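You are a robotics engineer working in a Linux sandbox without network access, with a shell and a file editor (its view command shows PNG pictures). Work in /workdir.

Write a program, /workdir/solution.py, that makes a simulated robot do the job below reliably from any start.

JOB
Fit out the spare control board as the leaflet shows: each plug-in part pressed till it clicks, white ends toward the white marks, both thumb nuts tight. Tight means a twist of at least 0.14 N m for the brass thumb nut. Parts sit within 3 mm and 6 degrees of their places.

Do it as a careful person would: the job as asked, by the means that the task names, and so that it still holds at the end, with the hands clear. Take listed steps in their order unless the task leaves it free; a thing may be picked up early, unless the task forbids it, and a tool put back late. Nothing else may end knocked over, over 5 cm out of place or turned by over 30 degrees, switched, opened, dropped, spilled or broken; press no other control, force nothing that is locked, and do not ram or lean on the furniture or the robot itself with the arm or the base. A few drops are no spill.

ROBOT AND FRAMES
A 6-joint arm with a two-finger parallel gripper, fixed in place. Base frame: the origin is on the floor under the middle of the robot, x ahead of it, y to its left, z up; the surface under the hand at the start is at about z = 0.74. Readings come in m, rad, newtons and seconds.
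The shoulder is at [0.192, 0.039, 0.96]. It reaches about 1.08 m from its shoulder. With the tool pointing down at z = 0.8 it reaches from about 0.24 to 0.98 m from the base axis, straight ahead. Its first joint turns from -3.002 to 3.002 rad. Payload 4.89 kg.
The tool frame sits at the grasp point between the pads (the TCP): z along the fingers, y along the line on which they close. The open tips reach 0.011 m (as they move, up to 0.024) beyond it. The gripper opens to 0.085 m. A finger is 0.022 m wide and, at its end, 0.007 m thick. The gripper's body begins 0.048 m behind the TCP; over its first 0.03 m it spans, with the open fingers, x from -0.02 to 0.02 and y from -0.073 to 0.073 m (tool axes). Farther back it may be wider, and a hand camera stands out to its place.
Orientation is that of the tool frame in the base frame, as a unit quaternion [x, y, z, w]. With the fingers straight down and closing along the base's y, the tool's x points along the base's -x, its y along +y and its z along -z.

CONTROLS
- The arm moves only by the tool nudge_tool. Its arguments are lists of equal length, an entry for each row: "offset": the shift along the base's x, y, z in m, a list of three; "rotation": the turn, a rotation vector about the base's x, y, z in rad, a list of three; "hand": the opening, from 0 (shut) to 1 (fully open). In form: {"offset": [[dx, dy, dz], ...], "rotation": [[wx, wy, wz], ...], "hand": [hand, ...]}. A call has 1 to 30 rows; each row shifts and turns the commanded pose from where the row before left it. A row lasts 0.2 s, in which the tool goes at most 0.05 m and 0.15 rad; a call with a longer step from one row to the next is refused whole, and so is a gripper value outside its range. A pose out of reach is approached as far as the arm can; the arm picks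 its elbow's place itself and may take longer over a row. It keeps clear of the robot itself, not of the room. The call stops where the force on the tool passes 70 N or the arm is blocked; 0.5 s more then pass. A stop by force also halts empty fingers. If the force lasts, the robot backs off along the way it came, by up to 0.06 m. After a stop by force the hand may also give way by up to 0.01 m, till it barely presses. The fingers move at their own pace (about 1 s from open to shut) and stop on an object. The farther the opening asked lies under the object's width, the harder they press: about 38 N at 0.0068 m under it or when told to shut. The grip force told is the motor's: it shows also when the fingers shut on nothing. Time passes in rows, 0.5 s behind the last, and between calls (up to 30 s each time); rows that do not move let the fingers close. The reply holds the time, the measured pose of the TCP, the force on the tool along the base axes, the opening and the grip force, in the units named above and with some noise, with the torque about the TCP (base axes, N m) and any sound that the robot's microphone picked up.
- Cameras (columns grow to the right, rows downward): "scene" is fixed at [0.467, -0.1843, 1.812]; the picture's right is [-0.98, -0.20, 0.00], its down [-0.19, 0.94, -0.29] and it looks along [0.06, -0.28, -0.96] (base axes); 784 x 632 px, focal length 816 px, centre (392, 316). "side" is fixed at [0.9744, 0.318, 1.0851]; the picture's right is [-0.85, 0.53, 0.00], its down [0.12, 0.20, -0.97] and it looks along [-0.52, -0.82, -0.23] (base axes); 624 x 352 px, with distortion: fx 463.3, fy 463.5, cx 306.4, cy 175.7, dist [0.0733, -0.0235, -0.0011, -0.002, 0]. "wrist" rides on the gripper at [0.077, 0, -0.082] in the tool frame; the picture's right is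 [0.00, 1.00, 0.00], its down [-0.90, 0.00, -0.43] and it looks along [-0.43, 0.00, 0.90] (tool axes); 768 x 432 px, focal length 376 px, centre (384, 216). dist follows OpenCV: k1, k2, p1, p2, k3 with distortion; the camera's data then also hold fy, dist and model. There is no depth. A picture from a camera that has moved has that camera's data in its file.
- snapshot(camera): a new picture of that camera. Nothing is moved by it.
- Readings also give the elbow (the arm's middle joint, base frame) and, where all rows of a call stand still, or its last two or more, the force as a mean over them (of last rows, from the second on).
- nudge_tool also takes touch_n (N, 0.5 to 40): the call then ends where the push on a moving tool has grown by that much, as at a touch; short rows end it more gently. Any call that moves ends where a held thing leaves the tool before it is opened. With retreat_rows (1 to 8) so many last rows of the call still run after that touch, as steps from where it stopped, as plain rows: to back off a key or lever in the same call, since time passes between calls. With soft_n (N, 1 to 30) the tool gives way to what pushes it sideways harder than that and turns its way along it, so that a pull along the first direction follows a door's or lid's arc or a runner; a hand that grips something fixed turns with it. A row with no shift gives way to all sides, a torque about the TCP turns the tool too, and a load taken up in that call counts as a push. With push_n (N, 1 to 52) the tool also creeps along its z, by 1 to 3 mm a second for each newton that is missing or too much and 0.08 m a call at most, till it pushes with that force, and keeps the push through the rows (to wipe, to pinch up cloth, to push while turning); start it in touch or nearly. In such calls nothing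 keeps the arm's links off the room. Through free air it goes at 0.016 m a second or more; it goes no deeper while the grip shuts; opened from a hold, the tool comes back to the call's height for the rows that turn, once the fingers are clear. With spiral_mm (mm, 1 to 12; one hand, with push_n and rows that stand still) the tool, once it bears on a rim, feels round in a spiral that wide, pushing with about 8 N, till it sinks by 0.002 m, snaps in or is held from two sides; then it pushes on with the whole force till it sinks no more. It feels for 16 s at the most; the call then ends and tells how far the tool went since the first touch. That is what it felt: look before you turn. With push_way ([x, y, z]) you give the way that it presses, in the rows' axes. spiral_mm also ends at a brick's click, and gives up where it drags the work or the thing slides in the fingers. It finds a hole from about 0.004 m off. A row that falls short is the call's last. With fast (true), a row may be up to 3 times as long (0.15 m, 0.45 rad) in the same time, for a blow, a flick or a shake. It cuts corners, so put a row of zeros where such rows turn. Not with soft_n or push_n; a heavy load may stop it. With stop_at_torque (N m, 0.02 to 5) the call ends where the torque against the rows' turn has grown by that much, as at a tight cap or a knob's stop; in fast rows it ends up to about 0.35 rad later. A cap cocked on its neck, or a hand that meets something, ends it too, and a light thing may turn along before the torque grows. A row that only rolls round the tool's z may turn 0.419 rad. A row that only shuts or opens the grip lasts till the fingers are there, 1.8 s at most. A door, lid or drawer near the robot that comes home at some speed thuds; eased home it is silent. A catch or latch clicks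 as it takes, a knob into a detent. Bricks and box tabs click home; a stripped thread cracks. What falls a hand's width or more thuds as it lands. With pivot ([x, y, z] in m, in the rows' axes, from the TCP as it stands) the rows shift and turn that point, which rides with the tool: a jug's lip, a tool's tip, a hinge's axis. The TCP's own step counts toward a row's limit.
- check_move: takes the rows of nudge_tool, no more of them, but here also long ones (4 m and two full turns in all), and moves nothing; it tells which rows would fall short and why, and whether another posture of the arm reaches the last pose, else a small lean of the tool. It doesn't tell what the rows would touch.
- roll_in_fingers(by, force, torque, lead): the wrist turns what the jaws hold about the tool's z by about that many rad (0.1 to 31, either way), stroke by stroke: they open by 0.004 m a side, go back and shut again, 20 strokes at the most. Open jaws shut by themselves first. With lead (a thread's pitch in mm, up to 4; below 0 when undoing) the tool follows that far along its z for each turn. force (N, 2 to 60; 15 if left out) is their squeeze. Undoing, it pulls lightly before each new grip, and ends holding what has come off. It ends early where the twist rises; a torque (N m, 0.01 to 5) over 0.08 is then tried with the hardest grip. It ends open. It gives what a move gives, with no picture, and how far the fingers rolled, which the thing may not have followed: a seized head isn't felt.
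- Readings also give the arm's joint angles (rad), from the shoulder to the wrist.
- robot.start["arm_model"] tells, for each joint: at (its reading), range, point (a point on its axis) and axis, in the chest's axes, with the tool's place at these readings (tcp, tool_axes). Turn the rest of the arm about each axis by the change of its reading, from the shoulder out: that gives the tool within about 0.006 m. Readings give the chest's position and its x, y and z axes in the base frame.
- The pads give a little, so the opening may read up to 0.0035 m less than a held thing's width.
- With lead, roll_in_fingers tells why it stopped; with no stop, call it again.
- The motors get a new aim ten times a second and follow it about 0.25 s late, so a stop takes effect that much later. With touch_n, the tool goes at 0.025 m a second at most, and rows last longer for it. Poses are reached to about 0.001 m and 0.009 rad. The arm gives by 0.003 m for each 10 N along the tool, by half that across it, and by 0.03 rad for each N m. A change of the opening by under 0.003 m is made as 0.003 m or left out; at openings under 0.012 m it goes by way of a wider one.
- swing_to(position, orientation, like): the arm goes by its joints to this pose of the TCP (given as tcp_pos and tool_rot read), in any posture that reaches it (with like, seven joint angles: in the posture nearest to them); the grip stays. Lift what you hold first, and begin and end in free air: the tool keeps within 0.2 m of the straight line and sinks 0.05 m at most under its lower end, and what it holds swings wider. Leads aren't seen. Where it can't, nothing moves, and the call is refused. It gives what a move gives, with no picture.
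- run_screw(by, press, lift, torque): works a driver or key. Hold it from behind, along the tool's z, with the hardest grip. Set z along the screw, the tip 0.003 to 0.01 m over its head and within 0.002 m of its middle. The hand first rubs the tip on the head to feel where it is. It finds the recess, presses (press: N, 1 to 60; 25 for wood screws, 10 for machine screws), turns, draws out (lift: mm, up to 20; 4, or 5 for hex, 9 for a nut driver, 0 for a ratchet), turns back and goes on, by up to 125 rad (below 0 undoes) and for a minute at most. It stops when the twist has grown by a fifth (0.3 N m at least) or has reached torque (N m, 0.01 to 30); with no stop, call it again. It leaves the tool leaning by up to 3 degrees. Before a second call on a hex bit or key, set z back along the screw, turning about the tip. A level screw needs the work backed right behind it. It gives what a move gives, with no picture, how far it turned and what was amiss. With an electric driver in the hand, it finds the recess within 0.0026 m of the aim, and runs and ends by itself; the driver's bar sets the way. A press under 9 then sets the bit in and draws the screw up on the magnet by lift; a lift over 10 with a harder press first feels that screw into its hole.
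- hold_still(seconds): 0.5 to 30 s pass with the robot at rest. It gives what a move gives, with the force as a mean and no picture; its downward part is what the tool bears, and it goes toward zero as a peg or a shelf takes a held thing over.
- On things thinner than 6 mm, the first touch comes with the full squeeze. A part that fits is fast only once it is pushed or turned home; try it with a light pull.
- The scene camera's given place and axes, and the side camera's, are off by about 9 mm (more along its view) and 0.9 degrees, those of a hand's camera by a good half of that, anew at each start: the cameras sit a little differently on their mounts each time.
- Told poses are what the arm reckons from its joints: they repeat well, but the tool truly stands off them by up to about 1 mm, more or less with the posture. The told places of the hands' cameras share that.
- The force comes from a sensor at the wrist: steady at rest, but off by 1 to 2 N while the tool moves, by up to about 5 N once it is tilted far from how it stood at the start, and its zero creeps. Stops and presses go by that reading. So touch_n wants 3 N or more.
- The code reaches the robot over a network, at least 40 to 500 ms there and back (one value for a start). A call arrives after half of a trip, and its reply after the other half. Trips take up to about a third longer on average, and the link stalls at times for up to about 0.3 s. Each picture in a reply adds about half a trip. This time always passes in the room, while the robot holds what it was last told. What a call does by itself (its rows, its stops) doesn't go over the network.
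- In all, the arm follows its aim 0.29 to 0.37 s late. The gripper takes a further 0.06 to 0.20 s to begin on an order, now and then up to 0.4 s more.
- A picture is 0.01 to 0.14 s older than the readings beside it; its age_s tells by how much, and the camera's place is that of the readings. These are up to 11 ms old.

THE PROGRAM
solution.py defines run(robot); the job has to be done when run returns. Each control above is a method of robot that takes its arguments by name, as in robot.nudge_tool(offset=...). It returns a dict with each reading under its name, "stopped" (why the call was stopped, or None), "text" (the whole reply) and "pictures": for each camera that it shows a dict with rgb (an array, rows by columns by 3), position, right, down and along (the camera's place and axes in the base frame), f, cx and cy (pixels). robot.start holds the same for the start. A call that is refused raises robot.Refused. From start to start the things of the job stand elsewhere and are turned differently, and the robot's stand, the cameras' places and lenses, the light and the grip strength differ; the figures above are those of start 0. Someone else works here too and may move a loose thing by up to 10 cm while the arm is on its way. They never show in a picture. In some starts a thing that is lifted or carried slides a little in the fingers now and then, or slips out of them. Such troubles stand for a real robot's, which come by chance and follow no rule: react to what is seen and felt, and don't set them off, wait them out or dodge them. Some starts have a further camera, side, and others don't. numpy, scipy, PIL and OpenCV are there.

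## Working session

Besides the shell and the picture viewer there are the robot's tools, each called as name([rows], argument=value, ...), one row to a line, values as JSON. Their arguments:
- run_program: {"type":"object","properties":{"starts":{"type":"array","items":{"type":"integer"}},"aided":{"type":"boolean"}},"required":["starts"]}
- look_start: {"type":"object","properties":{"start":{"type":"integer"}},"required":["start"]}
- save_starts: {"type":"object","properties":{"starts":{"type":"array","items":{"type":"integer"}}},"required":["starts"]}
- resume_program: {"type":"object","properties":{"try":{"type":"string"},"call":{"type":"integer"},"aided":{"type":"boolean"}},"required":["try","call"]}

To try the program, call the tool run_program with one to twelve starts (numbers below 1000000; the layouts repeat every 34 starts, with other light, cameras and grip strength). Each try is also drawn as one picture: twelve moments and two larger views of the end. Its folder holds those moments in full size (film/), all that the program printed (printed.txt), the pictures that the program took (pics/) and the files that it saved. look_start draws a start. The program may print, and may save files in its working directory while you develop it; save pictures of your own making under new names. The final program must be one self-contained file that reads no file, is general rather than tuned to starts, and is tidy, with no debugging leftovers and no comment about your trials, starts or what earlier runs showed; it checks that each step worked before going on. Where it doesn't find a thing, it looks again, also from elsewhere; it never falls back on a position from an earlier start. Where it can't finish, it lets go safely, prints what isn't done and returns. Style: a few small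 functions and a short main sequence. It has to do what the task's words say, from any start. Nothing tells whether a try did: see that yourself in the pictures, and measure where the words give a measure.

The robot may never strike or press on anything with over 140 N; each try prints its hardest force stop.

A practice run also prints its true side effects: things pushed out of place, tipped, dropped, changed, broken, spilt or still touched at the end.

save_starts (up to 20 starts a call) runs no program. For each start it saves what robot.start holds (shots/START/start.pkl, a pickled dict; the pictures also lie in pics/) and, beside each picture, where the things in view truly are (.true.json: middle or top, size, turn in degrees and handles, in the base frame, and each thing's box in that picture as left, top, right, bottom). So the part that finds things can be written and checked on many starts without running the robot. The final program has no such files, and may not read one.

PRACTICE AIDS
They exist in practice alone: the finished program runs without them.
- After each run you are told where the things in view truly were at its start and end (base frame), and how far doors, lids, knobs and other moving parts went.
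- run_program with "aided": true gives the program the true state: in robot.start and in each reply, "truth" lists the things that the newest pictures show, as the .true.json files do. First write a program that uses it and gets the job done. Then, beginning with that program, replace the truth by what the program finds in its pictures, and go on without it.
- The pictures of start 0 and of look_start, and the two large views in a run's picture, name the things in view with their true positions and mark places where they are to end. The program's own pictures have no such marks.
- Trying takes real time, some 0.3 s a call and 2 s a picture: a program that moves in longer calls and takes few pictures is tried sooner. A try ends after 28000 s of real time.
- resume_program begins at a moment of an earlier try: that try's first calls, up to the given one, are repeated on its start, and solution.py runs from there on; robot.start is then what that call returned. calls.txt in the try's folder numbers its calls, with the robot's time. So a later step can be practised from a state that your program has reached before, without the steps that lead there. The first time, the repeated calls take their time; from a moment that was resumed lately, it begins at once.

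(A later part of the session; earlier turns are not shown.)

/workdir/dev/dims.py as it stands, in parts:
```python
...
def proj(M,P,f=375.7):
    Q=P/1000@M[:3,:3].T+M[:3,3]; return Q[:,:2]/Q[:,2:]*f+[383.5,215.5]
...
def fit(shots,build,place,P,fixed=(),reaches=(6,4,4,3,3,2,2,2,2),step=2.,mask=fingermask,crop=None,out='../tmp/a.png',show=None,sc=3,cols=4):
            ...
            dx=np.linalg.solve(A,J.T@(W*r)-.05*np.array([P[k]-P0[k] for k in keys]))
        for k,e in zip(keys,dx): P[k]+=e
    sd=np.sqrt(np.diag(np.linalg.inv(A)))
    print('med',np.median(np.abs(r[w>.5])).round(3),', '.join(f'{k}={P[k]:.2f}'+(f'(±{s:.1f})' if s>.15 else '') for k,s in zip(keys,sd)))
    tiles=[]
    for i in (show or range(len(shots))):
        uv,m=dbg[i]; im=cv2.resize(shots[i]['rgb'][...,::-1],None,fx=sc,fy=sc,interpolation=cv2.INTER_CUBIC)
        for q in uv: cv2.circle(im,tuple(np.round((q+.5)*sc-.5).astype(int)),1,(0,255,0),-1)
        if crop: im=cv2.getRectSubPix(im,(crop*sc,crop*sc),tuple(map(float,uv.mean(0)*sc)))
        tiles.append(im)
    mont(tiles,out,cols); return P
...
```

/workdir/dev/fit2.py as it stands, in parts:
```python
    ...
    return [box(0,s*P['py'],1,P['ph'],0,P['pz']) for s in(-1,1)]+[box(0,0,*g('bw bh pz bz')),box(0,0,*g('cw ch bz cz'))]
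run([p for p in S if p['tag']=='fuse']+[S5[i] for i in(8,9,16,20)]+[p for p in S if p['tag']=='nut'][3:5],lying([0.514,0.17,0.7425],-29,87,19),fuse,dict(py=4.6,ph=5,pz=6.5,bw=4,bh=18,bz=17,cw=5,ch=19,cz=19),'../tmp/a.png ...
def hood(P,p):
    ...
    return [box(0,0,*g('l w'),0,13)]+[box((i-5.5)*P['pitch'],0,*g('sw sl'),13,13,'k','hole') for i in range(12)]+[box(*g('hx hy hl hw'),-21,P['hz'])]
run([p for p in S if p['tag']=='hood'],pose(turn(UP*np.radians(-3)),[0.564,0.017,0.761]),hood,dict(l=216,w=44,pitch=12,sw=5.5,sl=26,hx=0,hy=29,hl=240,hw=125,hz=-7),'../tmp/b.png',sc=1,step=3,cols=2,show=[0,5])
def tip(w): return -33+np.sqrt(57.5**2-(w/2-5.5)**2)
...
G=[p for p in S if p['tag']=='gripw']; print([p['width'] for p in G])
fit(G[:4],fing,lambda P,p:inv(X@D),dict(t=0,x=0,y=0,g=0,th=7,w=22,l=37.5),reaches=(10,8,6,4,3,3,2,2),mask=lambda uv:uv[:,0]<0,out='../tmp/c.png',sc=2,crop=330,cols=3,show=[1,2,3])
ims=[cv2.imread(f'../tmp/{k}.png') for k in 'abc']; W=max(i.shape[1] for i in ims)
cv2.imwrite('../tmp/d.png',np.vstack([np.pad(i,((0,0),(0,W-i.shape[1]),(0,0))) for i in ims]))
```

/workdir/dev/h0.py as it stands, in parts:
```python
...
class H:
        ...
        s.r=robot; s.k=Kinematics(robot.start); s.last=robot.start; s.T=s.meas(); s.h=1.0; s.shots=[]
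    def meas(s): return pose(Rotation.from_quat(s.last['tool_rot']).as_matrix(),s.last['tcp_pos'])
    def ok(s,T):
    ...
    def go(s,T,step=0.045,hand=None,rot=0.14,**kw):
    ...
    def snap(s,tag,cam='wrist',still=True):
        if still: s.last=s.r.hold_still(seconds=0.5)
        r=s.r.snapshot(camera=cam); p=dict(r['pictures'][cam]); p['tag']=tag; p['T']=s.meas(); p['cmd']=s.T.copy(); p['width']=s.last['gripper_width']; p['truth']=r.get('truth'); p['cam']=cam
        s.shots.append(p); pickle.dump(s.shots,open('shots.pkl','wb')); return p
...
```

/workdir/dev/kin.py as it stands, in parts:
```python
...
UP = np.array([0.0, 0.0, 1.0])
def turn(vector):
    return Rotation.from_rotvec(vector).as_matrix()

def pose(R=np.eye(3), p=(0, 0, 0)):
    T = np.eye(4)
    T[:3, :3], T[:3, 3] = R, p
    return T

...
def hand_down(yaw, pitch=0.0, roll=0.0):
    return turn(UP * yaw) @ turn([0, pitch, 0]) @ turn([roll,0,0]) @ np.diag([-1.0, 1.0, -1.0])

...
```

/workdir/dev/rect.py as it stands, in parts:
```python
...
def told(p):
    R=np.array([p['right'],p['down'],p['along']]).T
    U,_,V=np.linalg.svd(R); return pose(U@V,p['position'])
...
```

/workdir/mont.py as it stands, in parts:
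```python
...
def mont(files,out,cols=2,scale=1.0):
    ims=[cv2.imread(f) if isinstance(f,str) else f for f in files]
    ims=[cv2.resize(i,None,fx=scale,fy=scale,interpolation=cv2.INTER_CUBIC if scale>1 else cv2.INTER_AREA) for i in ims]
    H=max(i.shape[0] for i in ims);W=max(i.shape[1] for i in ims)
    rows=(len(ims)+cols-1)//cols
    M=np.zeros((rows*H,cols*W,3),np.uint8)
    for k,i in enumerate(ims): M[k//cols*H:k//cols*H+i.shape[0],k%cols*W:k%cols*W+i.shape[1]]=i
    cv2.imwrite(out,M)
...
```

View /workdir/tmp/d.png

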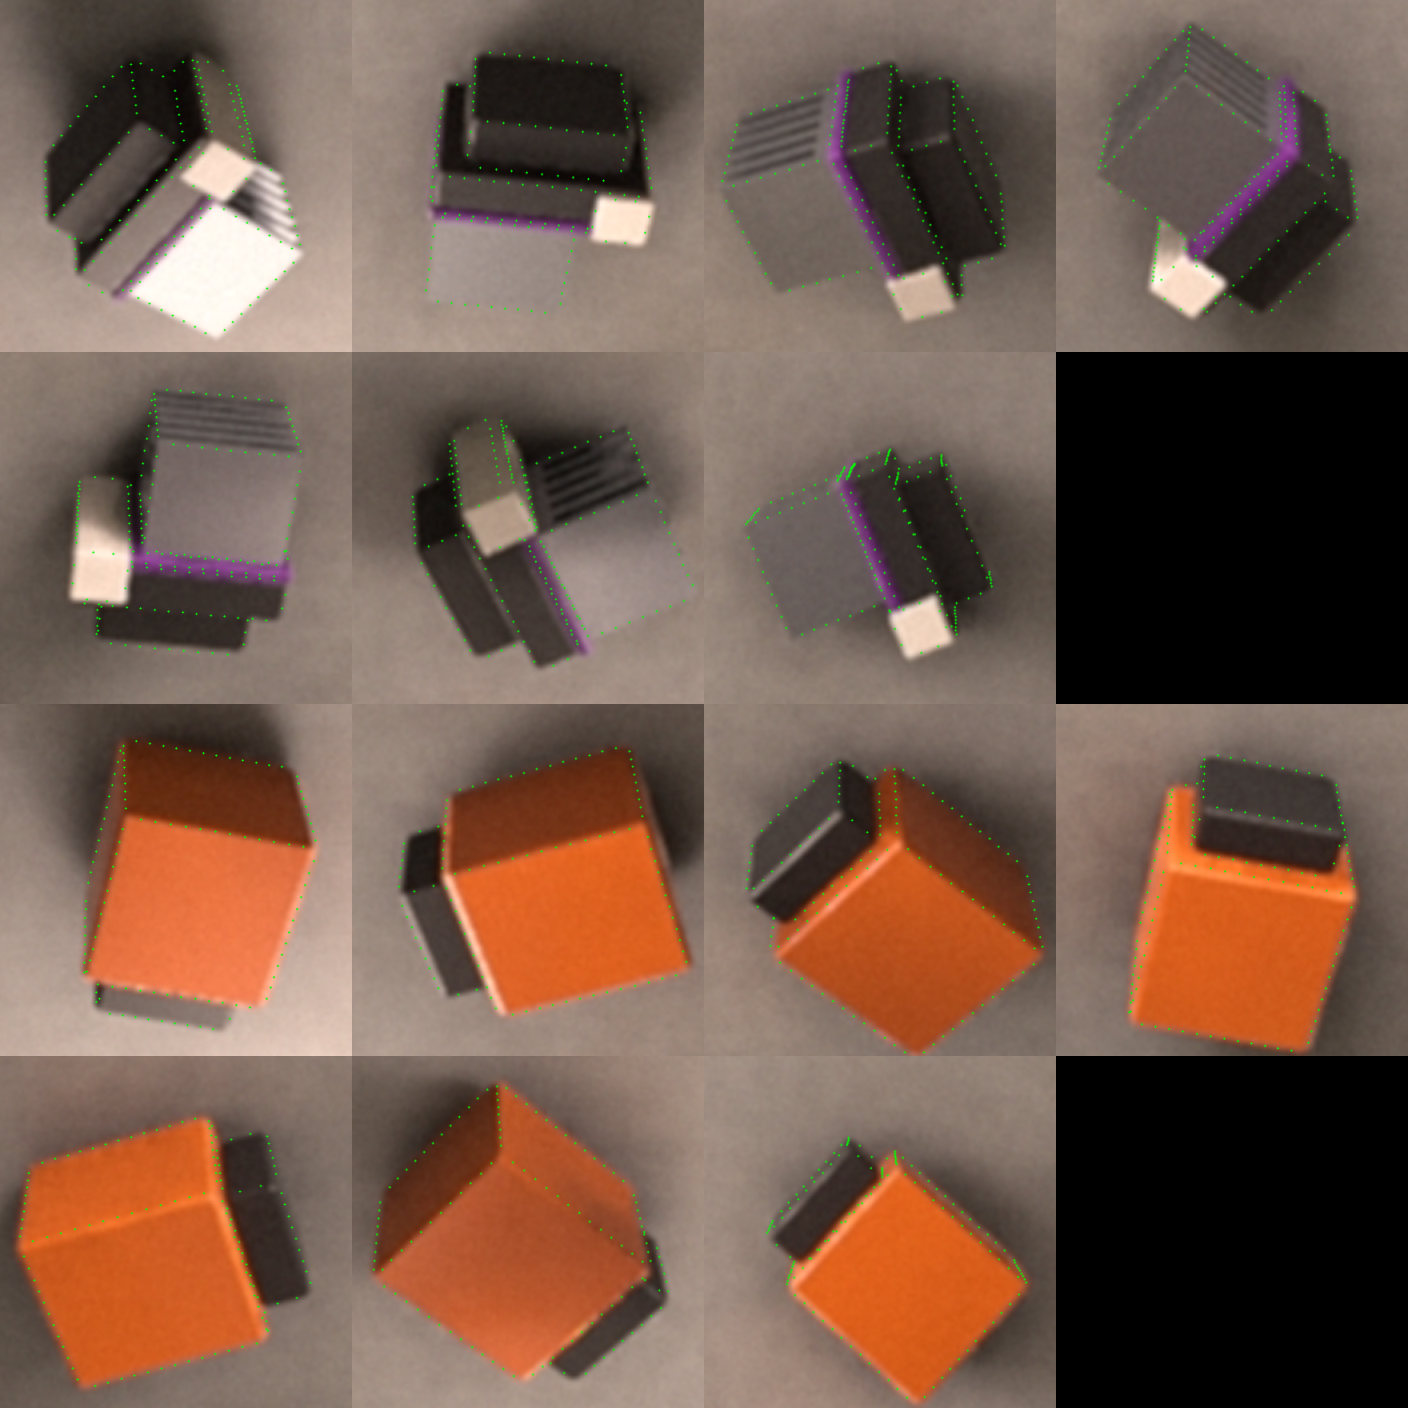

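```bash
cd /workdir/dev; sed -i 's/tuple(map(float,uv.mean(0)\*sc))/tuple(map(float,uv.mean(0)*sc)) if len(uv) else (0,0)/' dims.py; sed -i 's/-29,87,19/-119,87,19/' fit2.py; python3 - <<'E'
import pickle,numpy as np
from dims import *
S=pickle.load(open('/workdir/runs/006_start4/shots.pkl','rb'))
E
sed -i 's/-119,87,19/-29,87,19/' fit2.py; python3 fit2.py
```

```text
[[-0.0004 -0.9028 -0.4301  0.0757]
 [ 1.     -0.0002 -0.0006  0.0001]
 [ 0.0005 -0.4301  0.9028 -0.0794]
 [ 0.      0.      0.      1.    ]] [[ 0.0044 -0.9031 -0.4293  0.0815]
 [ 1.      0.0009  0.0084 -0.0054]
 [-0.0072 -0.4293  0.9031 -0.093 ]
 [ 0.      0.      0.      1.    ]]
med 1.202 ox=0.12(±0.2), oy=-0.00, oz=0.69, oa=-1.85(±0.9), ob=-0.77(±1.5), oc=-0.32(±1.3)
med 0.169 py=6.11(±0.3), ph=6.38(±0.6), pz=7.22(±0.6), bw=0.00(±0.3), bh=18.56(±0.2), bz=17.65(±0.2), cw=0.09(±0.5), ch=18.73(±1.8), cz=17.64(±0.2), ox=0.84(±1.1), oy=0.20(±0.2), oz=0.73, oa=1.24(±0.6), ob=-1.99(±1.6), oc=2.28(±1.3), v1x=0.73(±0.5), v1y=-0.43(±0.6), v2x=0.75(±0.8), v2y=0.75(±0.6), v3x=0.15(±0.6), v3y=-0.07(±0.2), v4x=0.00(±1.8), v4y=0.00(±1.8), v5x=0.00(±1.8), v5y=0.00(±1.8), v6x=0.00(±1.8), v6y=0.00(±1.8)
[[-0.0392 -0.4729  0.8802  0.5062]
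 [-0.0041 -0.8808 -0.4734  0.1741]
 [ 0.9992 -0.0222  0.0326  0.7429]]
med 0.39 ox=0.44, oy=-0.30, oz=-0.01, oa=-0.42, ob=-0.12, oc=0.47
med 0.145 l=217.72(±0.4), w=44.29, pitch=12.09, sw=5.98, sl=26.19, hx=0.24, hy=29.48, hl=242.05(±0.4), hw=124.95(±0.2), hz=-7.54, ox=0.49, oy=-0.28, oz=-2.00(±0.4), oa=0.17, ob=0.02, oc=0.50, v1x=-0.16, v1y=-0.01, v2x=-0.22, v2y=-0.90(±0.2), v3x=-0.34, v3y=-0.73(±0.2), v4x=0.13, v4y=-0.88(±0.2), v5x=0.03, v5y=-1.68(±0.4), v6x=0.48, v6y=-1.36(±0.3), v7x=-0.77(±0.2), v7y=-1.59(±0.3)
[[ 0.9989  0.0474  0.0001  0.5645]
 [-0.0474  0.9989 -0.0017  0.0167]
 [-0.0002  0.0017  1.      0.759 ]]
[0.0853, 0.0424, 0.0213, 0.0, 0.0208]
med 0.598 t=1.65(±0.3), x=0.05, y=-0.11, g=0.54, th=5.02, w=25.00(±0.2), l=37.83(±0.3)
```

View /workdir/tmp/d.png

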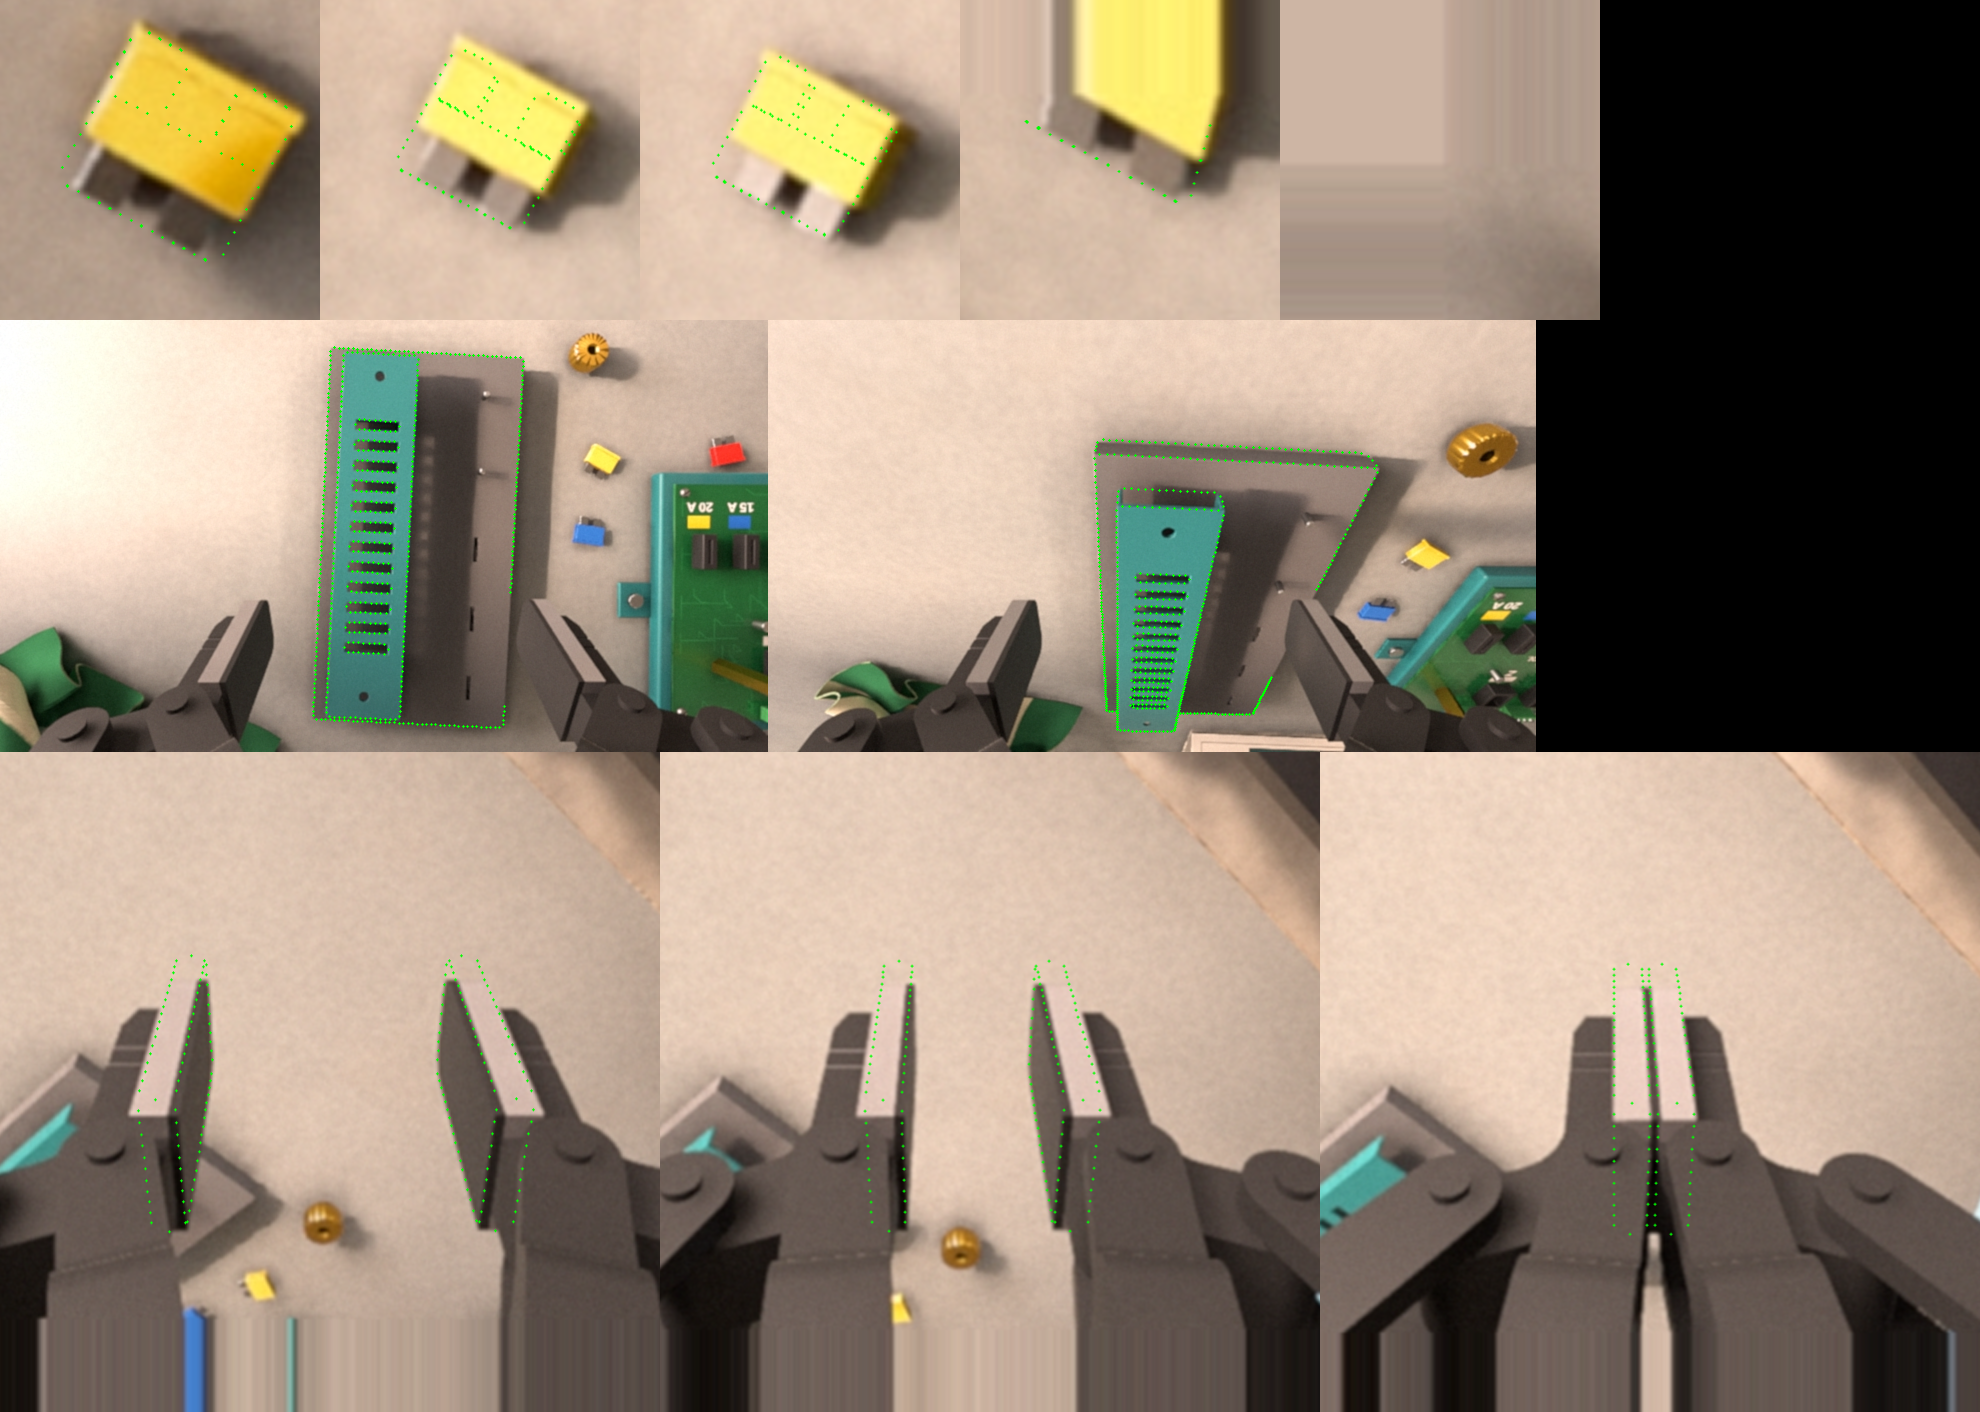

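```bash
cd /workdir/dev; sed -i 's/-29,87,19/151,87,19/; s/dict(t=0,x=0,y=0,g=0,th=7,w=22,l=37.5),reaches=(10,8,6,4,3,3,2,2)/dict(t=-3,x=0,y=0,g=1.2,th=6.3,w=22,l=36),reaches=(5,4,3,3,2,2)/; s/^run(\[p for p in S if p\[.tag.\]==.hood/#&/' fit2.py; cat >> fit2.py <<'E'
T=[]
for i in (16,19,20,21):
  for x in(-95,95):
    p=S5[i]; M=inv(told(p)@D)@F; c=proj(M,np.array([[x,42,45.]]))[0]
    if not(40<c[0]<730 and 40<c[1]<400): continue
    im=cv2.resize(p['rgb'][...,::-1],None,fx=4,fy=4,interpolation=cv2.INTER_CUBIC)
    for z in range(10,80,5):
        q=(proj(M,np.array([[x,42,z*1.]]))[0]+.5)*4-.5; cv2.circle(im,tuple(q.round().astype(int)),2,(255,255,0),-1)
        if z%10==0: cv2.putText(im,str(z),(int(q[0])+40,int(q[1])+4),0,.45,(255,255,255),1)
    T.append(cv2.getRectSubPix(im,(330,500),tuple(map(float,(c+[0,10])*4))))
mont(T[:5],'../tmp/b.png',5)
ims=[cv2.imread(f'../tmp/{k}.png') for k in 'abc']; W=max(i.shape[1] for i in ims)
cv2.imwrite('../tmp/d.png',np.vstack([np.pad(i,((0,0),(0,W-i.shape[1]),(0,0))) for i in ims])[:1250])
E
python3 fit2.py | tail -7
```

```text
med 0.435 ox=0.19(±0.2), oy=0.06, oz=-0.29, oa=0.91(±0.6), ob=-1.68(±1.2), oc=0.56(±1.1)
med 0.19 py=4.48, ph=4.73(±0.2), pz=5.69(±0.2), bw=3.29(±0.4), bh=18.62(±0.2), bz=18.18(±0.2), cw=1.83(±0.9), ch=19.90(±0.6), cz=18.15(±0.2), ox=-1.08(±1.1), oy=0.16(±0.2), oz=0.09(±0.3), oa=1.00(±0.6), ob=-1.06(±1.4), oc=-1.44(±1.2), v1x=0.35(±0.5), v1y=0.76(±0.6), v2x=0.97(±0.8), v2y=0.99(±0.6), v3x=0.27(±0.5), v3y=-0.07(±0.2), v4x=0.00(±1.8), v4y=0.00(±1.8), v5x=0.00(±1.8), v5y=0.00(±1.8), v6x=0.00(±1.8), v6y=0.00(±1.8)
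[[ 0.0296  0.4766 -0.8786  0.5222]
 [-0.033   0.879   0.4757  0.1656]
 [ 0.999   0.0149  0.0417  0.7409]]
[0.0853, 0.0424, 0.0213, 0.0, 0.0208]
med 0.128 t=-4.34(±0.4), x=-2.11, y=-0.06, g=1.63, th=5.09, w=25.72(±0.2), l=32.76(±0.4)
```

View /workdir/tmp/d.png

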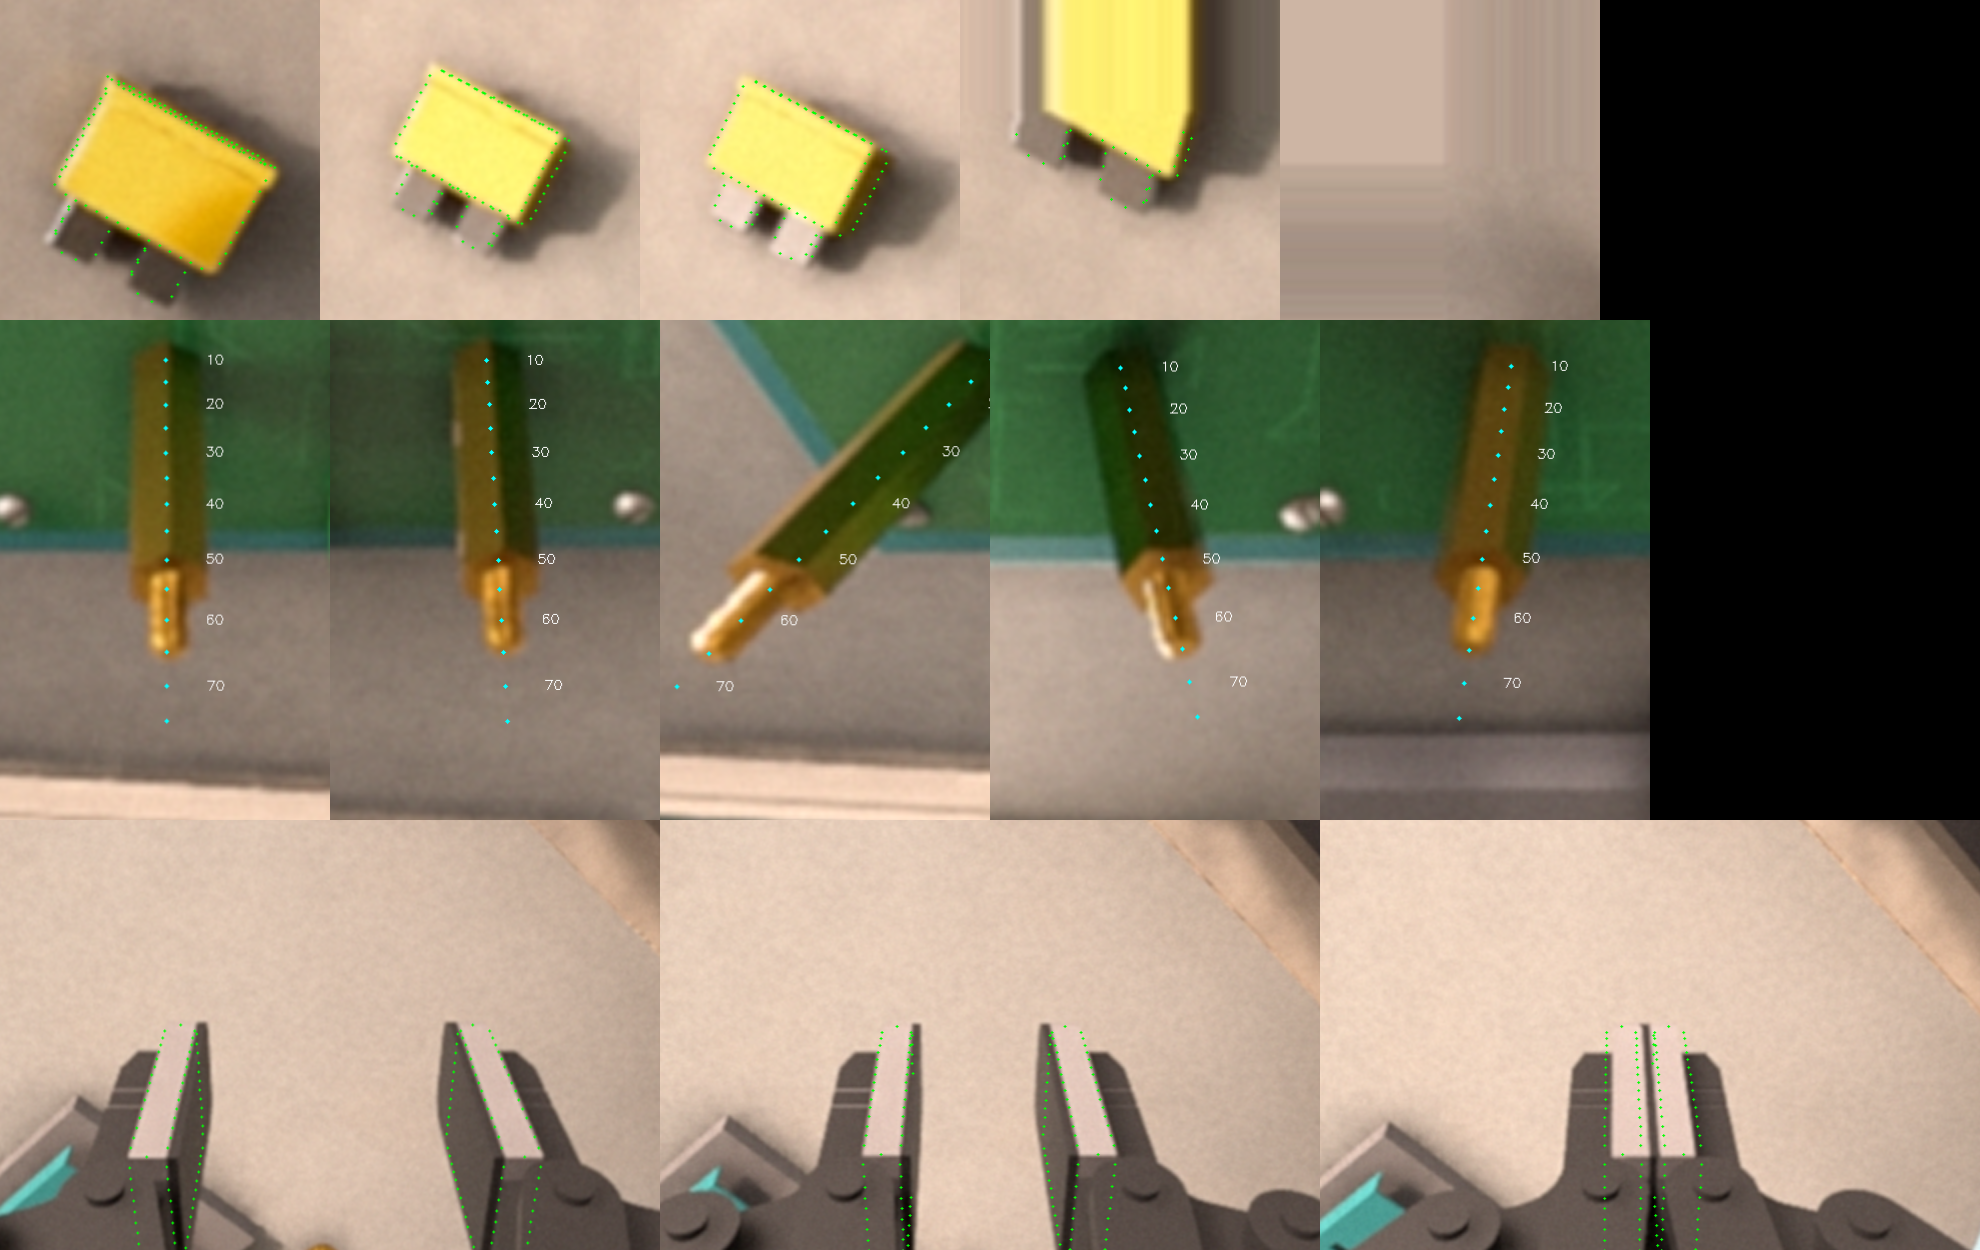

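```bash
cd /workdir/dev; cat > h1.py <<'E'
from h0 import *
np.set_printoptions(precision=2,suppress=True,linewidth=160)
D4,F4=pickle.load(open('/workdir/dev/cal4.pkl','rb'))
def tip(w): return (-33+np.sqrt(57.5**2-(w*500-5.5)**2))/1000
def shift(x=0,y=0,z=0): return pose(p=np.array([x,y,z])/1000)
def rot(a,deg): return pose(turn(np.eye(3)['xyz'.index(a)]*np.radians(deg)))
FLIP=pose(np.diag([-1.,1,-1]))
SKIP=('t:','tcp_pos','tool_rot','wrist_force','torque:','gripper_w','finger_f','joint','elbow','chest')
class G(H):
    def log(s,tag):
        r=s.last; e=(s.meas()-s.T)[:3,3]*1000
        print(tag.ljust(8),'t',r['t'],'p',np.array(r['tcp_pos'])*1000,'e',e,'F',r['wrist_force'],'M',r['torque'],'w',r['gripper_width'],r['finger_force'],[l for l in r['text'].split('\n') if not l.startswith(SKIP)] or '')
    def servo(s,T,n=2,**kw):
        s.go(T,**kw)
        for i in range(n):
            s.last=s.r.hold_still(seconds=0.5); e=T[:3,3]-s.meas()[:3,3]
            if np.linalg.norm(e)<0.0002: break
            U=s.T.copy(); U[:3,3]+=e; s.go(U)
    def rel(s,d,n=1,**kw):
        d=np.array(d)/1000
        s.last=s.r.nudge_tool(offset=[list(d/n)]*n,rotation=[[0,0,0]]*n,hand=[s.h]*n,**kw); s.T[:3,3]+=d
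        if s.last['stopped'] or kw.get('push_n'): s.T=s.meas()
        return s.last
    def grip(s,w):
        s.h=w/85; s.rel([0,0,0],2)
    def over(s,T,z=0.86):
        for X in (s.T,T):
            U=X.copy(); U[2,3]=max(U[2,3],z); s.go(U)
E
cat > ../solution.py <<'E'
import sys; sys.path.insert(0,'/workdir/dev')
from h1 import *
def run(robot):
    h=G(robot)
    h.grip(26)
    for yaw,pitch in ((90,0),(90,25),(90,45),(90,60),(90,-25),(90,-33)):
        R=hand_down(np.radians(yaw),np.radians(pitch)); c=np.array([0.40,0.25,0.74])
        a=np.radians(abs(pitch)); low=tip(.026)*np.cos(a)+0.011*np.sin(a)
        T=pose(R,c+UP*(low+0.01)); h.over(T,0.83); h.go(T); h.log('go')
        if pitch==0:
            for i in range(3): h.last=robot.hold_still(seconds=0.5); h.log('still')
            for d in (0.3,0.3,-0.3,-0.3,1,-1): h.rel([d,d,d]); h.log(f'rel{d}')
        h.rel([0,0,-16],16,touch_n=4); h.log('touch'); h.last=robot.hold_still(seconds=0.5); h.log('still'); print('   pitch',pitch,'lowest corner',(h.last['tcp_pos'][2]-low)*1000)
        for i in range(3): h.rel([0,0,0.5]); h.log('up')
        h.rel([0,0,20])
    # processor
    P=pose(turn(UP*np.radians(-92.7)),[0.4079,0.5931,0.7403])
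    g=shift(0,0,6.5+24.3)@rot('z',90)@FLIP
    h.grip(32); h.over(P@g); h.servo(shift(z=25)@P@g); h.log('hover'); h.rel([0,0,-25],3); h.log('down'); h.grip(0); h.log('grip'); h.rel([0,0,30]); h.snap('hold'); h.log('lift')
    S=F4@shift(-80,-34.2,20.6)
    h.over(S@g); h.servo(shift(z=8)@S@g); h.log('hover'); h.snap('hover'); print((S@g)[:3,3])
    h.rel([0,0,-6],2)
    for i in range(18): 
        h.rel([0,0,-1]); h.log('in')
        if h.last['wrist_force'][2]>40: break
    h.grip(32); h.log('open'); h.rel([0,0,40]); h.snap('done')
E
```

```text
(no output)
```

run_program(starts=[4], aided=true)

```text
start 4: the program ran to its end; ended at 141 s after 109 calls; force stops 0; side effects: none; picture: runs/007_start4/film.png
truly, at the start (base frame, m): vented hood middle [0.564, 0.017, 0.767], turned -3.0 degrees; stepper driver middle [0.43, 0.39, 0.748], turned -67.0 degrees; stepper driver middle [0.615, 0.516, 0.751], turned 84.0 degrees; stepper driver middle [0.483, 0.462, 0.748], turned 152.0 degrees; stepper driver middle [0.79, 0.508, 0.748], turned -1.0 degrees; processor module middle [0.407, 0.593, 0.748], turned -93.0 degrees; orange relay middle [0.601, 0.697, 0.748], turned 75.0 degrees; orange relay middle [0.364, 0.399, 0.748], turned -132.0 degrees; red fuse middle [0.505, 0.256, 0.742], turned -169.0 degrees; blue fuse middle [0.56, 0.164, 0.742], turned 171.0 degrees; yellow fuse middle [0.514, 0.17, 0.742], turned -29.0 degrees; brass thumb nut middle [0.452, 0.307, 0.747], turned -75.0 degrees; brass thumb nut middle [0.443, 0.158, 0.747], turned -61.0 degrees; fuse and hood holder middle [0.566, 0.046, 0.756], turned -93.0 degrees; bar towel middle [0.743, -0.162, 0.76], its own corners [[0.703, -0.045, 0.741], [0.785,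 -0.121, 0.741], [0.737, -0.251, 0.741], [0.626, -0.198, 0.743]], 27% lying open; control board leaflet middle [0.863, 0.256, 0.873], turned -95.0 degrees
truly, at the end (base frame, m): vented hood middle [0.564, 0.017, 0.767], turned -3.0 degrees; stepper driver middle [0.43, 0.39, 0.748], turned -67.0 degrees; stepper driver middle [0.615, 0.516, 0.751], turned 84.0 degrees; stepper driver middle [0.483, 0.462, 0.748], turned 152.0 degrees; stepper driver middle [0.79, 0.508, 0.748], turned -1.0 degrees; processor module middle [0.573, 0.42, 0.763], turned -90.0 degrees; orange relay middle [0.601, 0.697, 0.748], turned 75.0 degrees; orange relay middle [0.364, 0.399, 0.748], turned -132.0 degrees; red fuse middle [0.505, 0.256, 0.742], turned -169.0 degrees; blue fuse middle [0.56, 0.164, 0.742], turned 171.0 degrees; yellow fuse middle [0.514, 0.17, 0.742], turned -29.0 degrees; brass thumb nut middle [0.452, 0.307, 0.747], turned -75.0 degrees; brass thumb nut middle [0.443, 0.158, 0.747], turned -61.0 degrees; module holder middle [0.602, 0.58, 0.747], turned -90.0 degrees; control board leaflet middle [0.863, 0.256, 0.873], turned -95.0 degrees; fuse and hood holder middle [0.566, 0.046, 0.756], turned -93.0 degrees
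1, -0.01, -0.03] w 0.0208 37.2 ['mean force: [-0.06, 0.08, -1.09]']
hover    t 115.0 p [572.4 420.7 800.3] e [-1.1  -0.02  0.21] F [-0.2, 0.1, -0.5] M [-0.01, -0.03, -0.01] w 0.0208 37.5 
[0.57 0.42 0.79]
in       t 118.8 p [573.2 420.4 793.4] e [-0.3  -0.32  0.31] F [0.0, -1.4, -0.3] M [-0.06, -0.06, 0.01] w 0.0208 38.2 
in       t 119.8 p [573.3 420.1 792.4] e [-0.2  -0.62  0.31] F [-0.3, -0.3, 0.7] M [-0.07, -0.06, 0.01] w 0.0208 37.4 
in       t 120.8 p [573.3 420.1 792.1] e [-0.2  -0.62  1.01] F [-0.5, 0.0, 1.5] M [-0.03, -0.1, 0.0] w 0.0208 37.4 
in       t 121.8 p [573.2 420.1 791.6] e [-0.3  -0.62  1.51] F [-0.1, 0.1, 3.2] M [-0.06, -0.02, 0.01] w 0.0208 37.6 
in       t 122.9 p [573.2 420.1 791.3] e [-0.3  -0.62  2.21] F [-0.3, -0.4, 4.0] M [-0.01, 0.0, 0.01] w 0.0208 37.6 
in       t 123.9 p [573.2 420.1 790.7] e [-0.3  -0.62  2.61] F [-1.1, -0.7, 6.3] M [-0.01, -0.04, 0.01] w 0.0208 37.6 
in       t 124.9 p [573.2 420.1 790.6] e [-0.3  -0.62  3.51] F [-1.1, -0.9, 6.9] M [0.01, 0.01, 0.01] w 0.0208 37.3 
in       t 125.9 p [573.3 420.1 790.3] e [-0.2  -0.62  4.21] F [-1.3, -0.9, 8.5] M [-0.03, 0.04, 0.02] w 0.0208 37.7 
in       t 127.0 p [573.4 420.3 789.6] e [-0.1  -0.42  4.51] F [-0.4, -3.2, 9.7] M [-0.07, 0.03, 0.03] w 0.0208 37.8 
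in       t 128.0 p [573.5 420.2 789.4] e [ 0.   -0.52  5.31] F [-1.9, -1.2, 11.1] M [-0.08, 0.03, 0.02] w 0.0208 38.4 
in       t 129.0 p [573.4 420.2 788.9] e [-0.1  -0.52  5.81] F [-1.3, -3.4, 12.6] M [-0.1, 0.01, 0.02] w 0.0208 37.8 
in       t 130.0 p [573.5 420.2 788.4] e [ 0.   -0.52  6.31] F [-1.7, -4.0, 14.8] M [-0.1, 0.07, 0.01] w 0.0208 37.4 
in       t 131.1 p [573.5 420.2 788.2] e [ 0.   -0.52  7.11] F [-1.7, -4.1, 15.6] M [-0.1, 0.1, 0.02] w 0.0208 37.9 
in       t 132.1 p [573.7 420.4 785.8] e [ 0.2  -0.32  5.71] F [-0.8, -3.0, 12.1] M [-0.14, -0.02, 0.0] w 0.0208 38.3 ['heard: snap']
in       t 133.1 p [573.7 420.3 785.8] e [ 0.2  -0.42  6.71] F [1.1, -1.6, 12.9] M [-0.15, 0.01, -0.02] w 0.0208 38.1 
in       t 134.2 p [573.7 420.3 785.8] e [ 0.2  -0.42  7.71] F [0.5, -1.6, 15.3] M [-0.2, 0.02, -0.02] w 0.0208 37.6 
in       t 135.2 p [573.7 420.3 785.8] e [ 0.2  -0.42  8.71] F [0.0, -2.3, 17.3] M [-0.16, 0.03, 0.0] w 0.0208 37.2 
in       t 136.2 p [573.7 420.3 785.8] e [ 0.2  -0.42  9.71] F [-0.5, -2.7, 19.2] M [-0.15, 0.05, -0.01] w 0.0208 38.0 
open     t 138.7 p [573.7 420.3 785.8] e [ 0.2  -0.42  9.71] F [-0.1, 0.1, -0.1] M [-0.01, -0.03, -0.01] w 0.0316 0.0 ['mean force: [0.11, 0.24, -0.07]']
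```

```bash
cd /workdir; head -58 runs/007_start4/printed.txt | sed 's/ M \[[^]]*\]//; s/w 0.02.. 0.[0-9]//' | cut -c1-230
```

```text
go       t 7.5 p [400.7 250.1 774.7] e [0.7  0.1  0.69] F [-0.2, -0.1, 0.2]  
still    t 8.7 p [400.8 250.1 774.9] e [0.8  0.1  0.89] F [-0.1, 0.0, 0.3]  ['mean force: [0.07, 0.09, 0.05]']
still    t 9.8 p [400.8 250.1 774.9] e [0.8  0.1  0.89] F [-0.1, 0.1, 0.0]  ['mean force: [0.07, 0.11, 0.04]']
still    t 11.0 p [400.8 250.1 774.9] e [0.8  0.1  0.89] F [0.0, 0.1, 0.0]  ['mean force: [0.08, 0.15, 0.06]']
rel0.3   t 12.0 p [400.8 250.1 774.9] e [ 0.5  -0.2   0.59] F [-0.1, 0.2, -0.1]  
rel0.3   t 13.0 p [401.6 250.7 775. ] e [1.   0.1  0.39] F [-0.2, -0.1, -0.3]  
rel-0.3  t 14.1 p [400.5 250.  774.9] e [ 0.2  -0.3   0.59] F [-0.2, 0.2, -0.4]  
rel-0.3  t 15.1 p [400.6 250.  774.9] e [0.6  0.   0.89] F [-0.4, 0.1, -0.2]  
rel1     t 16.1 p [401.8 250.5 776.1] e [ 0.8  -0.5   1.09] F [-0.5, 0.4, -0.2]  
rel-1    t 17.1 p [400.6 250.2 774.9] e [0.6  0.2  0.89] F [-0.3, 0.2, -0.1]  
touch    t 20.4 p [400.7 250.2 763.8] e [0. 0. 0.] F [0.0, 0.1, 0.3]  ["stopped in row 13: the force on the tool changed by as much as was asked; the commanded pose now lies on the row's line, as far along as the tool got"]
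still    t 21.6 p [400.7 250.2 763.9] e [0.  0.  0.1] F [0.0, 0.1, -0.1]  ['mean force: [-0.04, 0.14, -0.08]']
   pitch 0 lowest corner 739.8912287450431
up       t 22.6 p [400.7 250.2 763.9] e [ 0.   0.  -0.4] F [-0.1, -0.2, -0.2]  
up       t 23.7 p [400.7 250.3 764.8] e [0.  0.1 0. ] F [-0.1, 0.3, -0.6]  
up       t 24.7 p [400.7 250.3 764.8] e [ 0.   0.1 -0.5] F [-0.2, 0.3, -0.1]  
go       t 29.6 p [399.5 249.5 776.2] e [-0.5  -0.5  -0.21] F [-0.7, 0.4, -0.7]  
touch    t 32.8 p [399.7 249.8 766.2] e [0. 0. 0.] F [-0.5, 0.7, -0.1]  ["stopped in row 12: the force on the tool changed by as much as was asked; the commanded pose now lies on the row's line, as far along as the tool got"]
still    t 34.0 p [399.7 249.8 766.2] e [0. 0. 0.] F [-0.7, 0.4, -0.5]  ['mean force: [-0.62, 0.52, -0.49]']
   pitch 25 lowest corner 739.7918627753032
up       t 35.0 p [399.7 249.8 766.2] e [ 0.   0.  -0.5] F [-0.7, 0.5, -0.5]  
up       t 36.0 p [399.5 249.7 767.4] e [-0.2 -0.1  0.2] F [-0.6, 0.5, -0.8]  
up       t 37.0 p [399.5 249.7 767.3] e [-0.2 -0.1 -0.4] F [-0.9, 0.7, -0.6]  
go       t 41.7 p [400.3 249.8 774.8] e [ 0.3  -0.2   0.05] F [-0.7, 1.0, -1.4]  
touch    t 45.0 p [400.5 249.5 764.6] e [0. 0. 0.] F [-1.3, 0.9, -0.6]  ["stopped in row 13: the force on the tool changed by as much as was asked; the commanded pose now lies on the row's line, as far along as the tool got"]
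still    t 46.2 p [400.5 249.5 764.6] e [0. 0. 0.] F [-1.4, 0.9, -0.8]  ['mean force: [-1.33, 0.79, -0.79]']
   pitch 45 lowest corner 739.8450604446112
up       t 47.2 p [400.6 249.5 764.6] e [ 0.1  0.  -0.5] F [-1.4, 0.7, -0.7]  
up       t 48.4 p [400.4 249.7 765.6] e [-0.1  0.2  0. ] F [-1.0, 0.8, -1.3]  
up       t 49.4 p [400.4 249.7 765.6] e [-0.1  0.2 -0.5] F [-1.2, 0.8, -1.1]  
go       t 54.0 p [399.4 250.6 771.4] e [-0.6   0.6  -0.13] F [-1.0, 1.4, -1.4]  
touch    t 57.4 p [399.3 250.7 761.4] e [0. 0. 0.] F [-1.1, 1.3, -1.2]  ["stopped in row 13: the force on the tool changed by as much as was asked; the commanded pose now lies on the row's line, as far along as the tool got"]
still    t 58.5 p [399.3 250.7 761.4] e [0. 0. 0.] F [-1.2, 1.5, -1.2]  ['mean force: [-1.06, 1.21, -1.37]']
   pitch 60 lowest corner 739.8693349308927
up       t 59.6 p [399.4 250.7 761.4] e [ 0.1  0.  -0.5] F [-1.0, 1.5, -1.1]  
up       t 60.6 p [399.4 250.9 762.5] e [0.1 0.2 0.1] F [-0.8, 1.3, -2.1]  
up       t 61.6 p [399.4 250.9 762.5] e [ 0.1  0.2 -0.4] F [-0.7, 1.2, -2.0]  
go       t 68.2 p [401.2 249.6 776.8] e [ 1.2  -0.4   0.39] F [0.8, 0.3, 0.6]  
touch    t 71.4 p [400.8 249.7 766.3] e [0. 0. 0.] F [0.7, 0.2, 1.1]  ["stopped in row 13: the force on the tool changed by as much as was asked; the commanded pose now lies on the row's line, as far along as the tool got"]
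still    t 72.6 p [400.9 249.7 766.3] e [0.1 0.  0. ] F [0.5, 0.1, 0.6]  ['mean force: [0.5, 0.2, 0.69]']
   pitch -25 lowest corner 739.8918627753031
up       t 73.6 p [400.9 249.7 766.3] e [ 0.1  0.  -0.5] F [0.5, 0.0, 0.6]  
up       t 74.6 p [401.  249.7 767.3] e [0.2 0.  0. ] F [0.6, 0.0, 0.0]  
up       t 75.7 p [401.  249.7 767.2] e [ 0.2  0.  -0.6] F [0.5, 0.1, 0.2]  
go       t 80.2 p [399.5 249.8 776. ] e [-0.5  -0.2  -0.13] F [0.5, 0.3, 0.5]  
touch    t 83.3 p [399.7 249.8 765.9] e [0. 0. 0.] F [1.3, -0.1, 0.9]  ["stopped in row 12: the force on the tool changed by as much as was asked; the commanded pose now lies on the row's line, as far along as the tool got"]
still    t 84.5 p [399.7 249.9 765.9] e [0.  0.1 0. ] F [0.8, 0.2, 0.7]  ['mean force: [1.03, 0.02, 0.68]']
   pitch -33 lowest corner 739.7735207907683
up       t 85.5 p [399.7 249.9 765.9] e [ 0.   0.1 -0.5] F [1.1, 0.1, 0.8]  
up       t 86.5 p [399.6 249.7 767. ] e [-0.1 -0.1  0.1] F [1.0, -0.1, 0.4]  
up       t 87.6 p [399.6 249.7 766.9] e [-0.1 -0.1 -0.5] F [1.1, 0.1, 0.6]  
hover    t 100.3 p [407.7 592.9 796.3] e [-0.6 -0.6  0.6] F [-0.3, 0.1, 0.1] w 0.0321 0.1 
down     t 101.7 p [408.1 593.  771.2] e [-0.2 -0.5  0.5] F [0.2, 0.1, -0.2] w 0.0321 0.1 
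grip     t 103.5 p [408.2 593.1 770.9] e [-0.1 -0.4  0.2] F [-0.3, -0.1, -0.3] w 0.0208 37.7 ['mean force: [-0.16, -0.16, -0.22]']
lift     t 105.7 p [407.8 592.9 800.9] e [-0.5 -0.6  0.2] F [-0.1, -0.1, -1.2] w 0.0208 37.2 ['mean force: [-0.06, 0.08, -1.09]']
hover    t 115.0 p [572.4 420.7 800.3] e [-1.1  -0.02  0.21] F [-0.2, 0.1, -0.5] w 0.0208 37.5 
[0.57 0.42 0.79]
in       t 118.8 p [573.2 420.4 793.4] e [-0.3  -0.32  0.31] F [0.0, -1.4, -0.3] w 0.0208 38.2 
```

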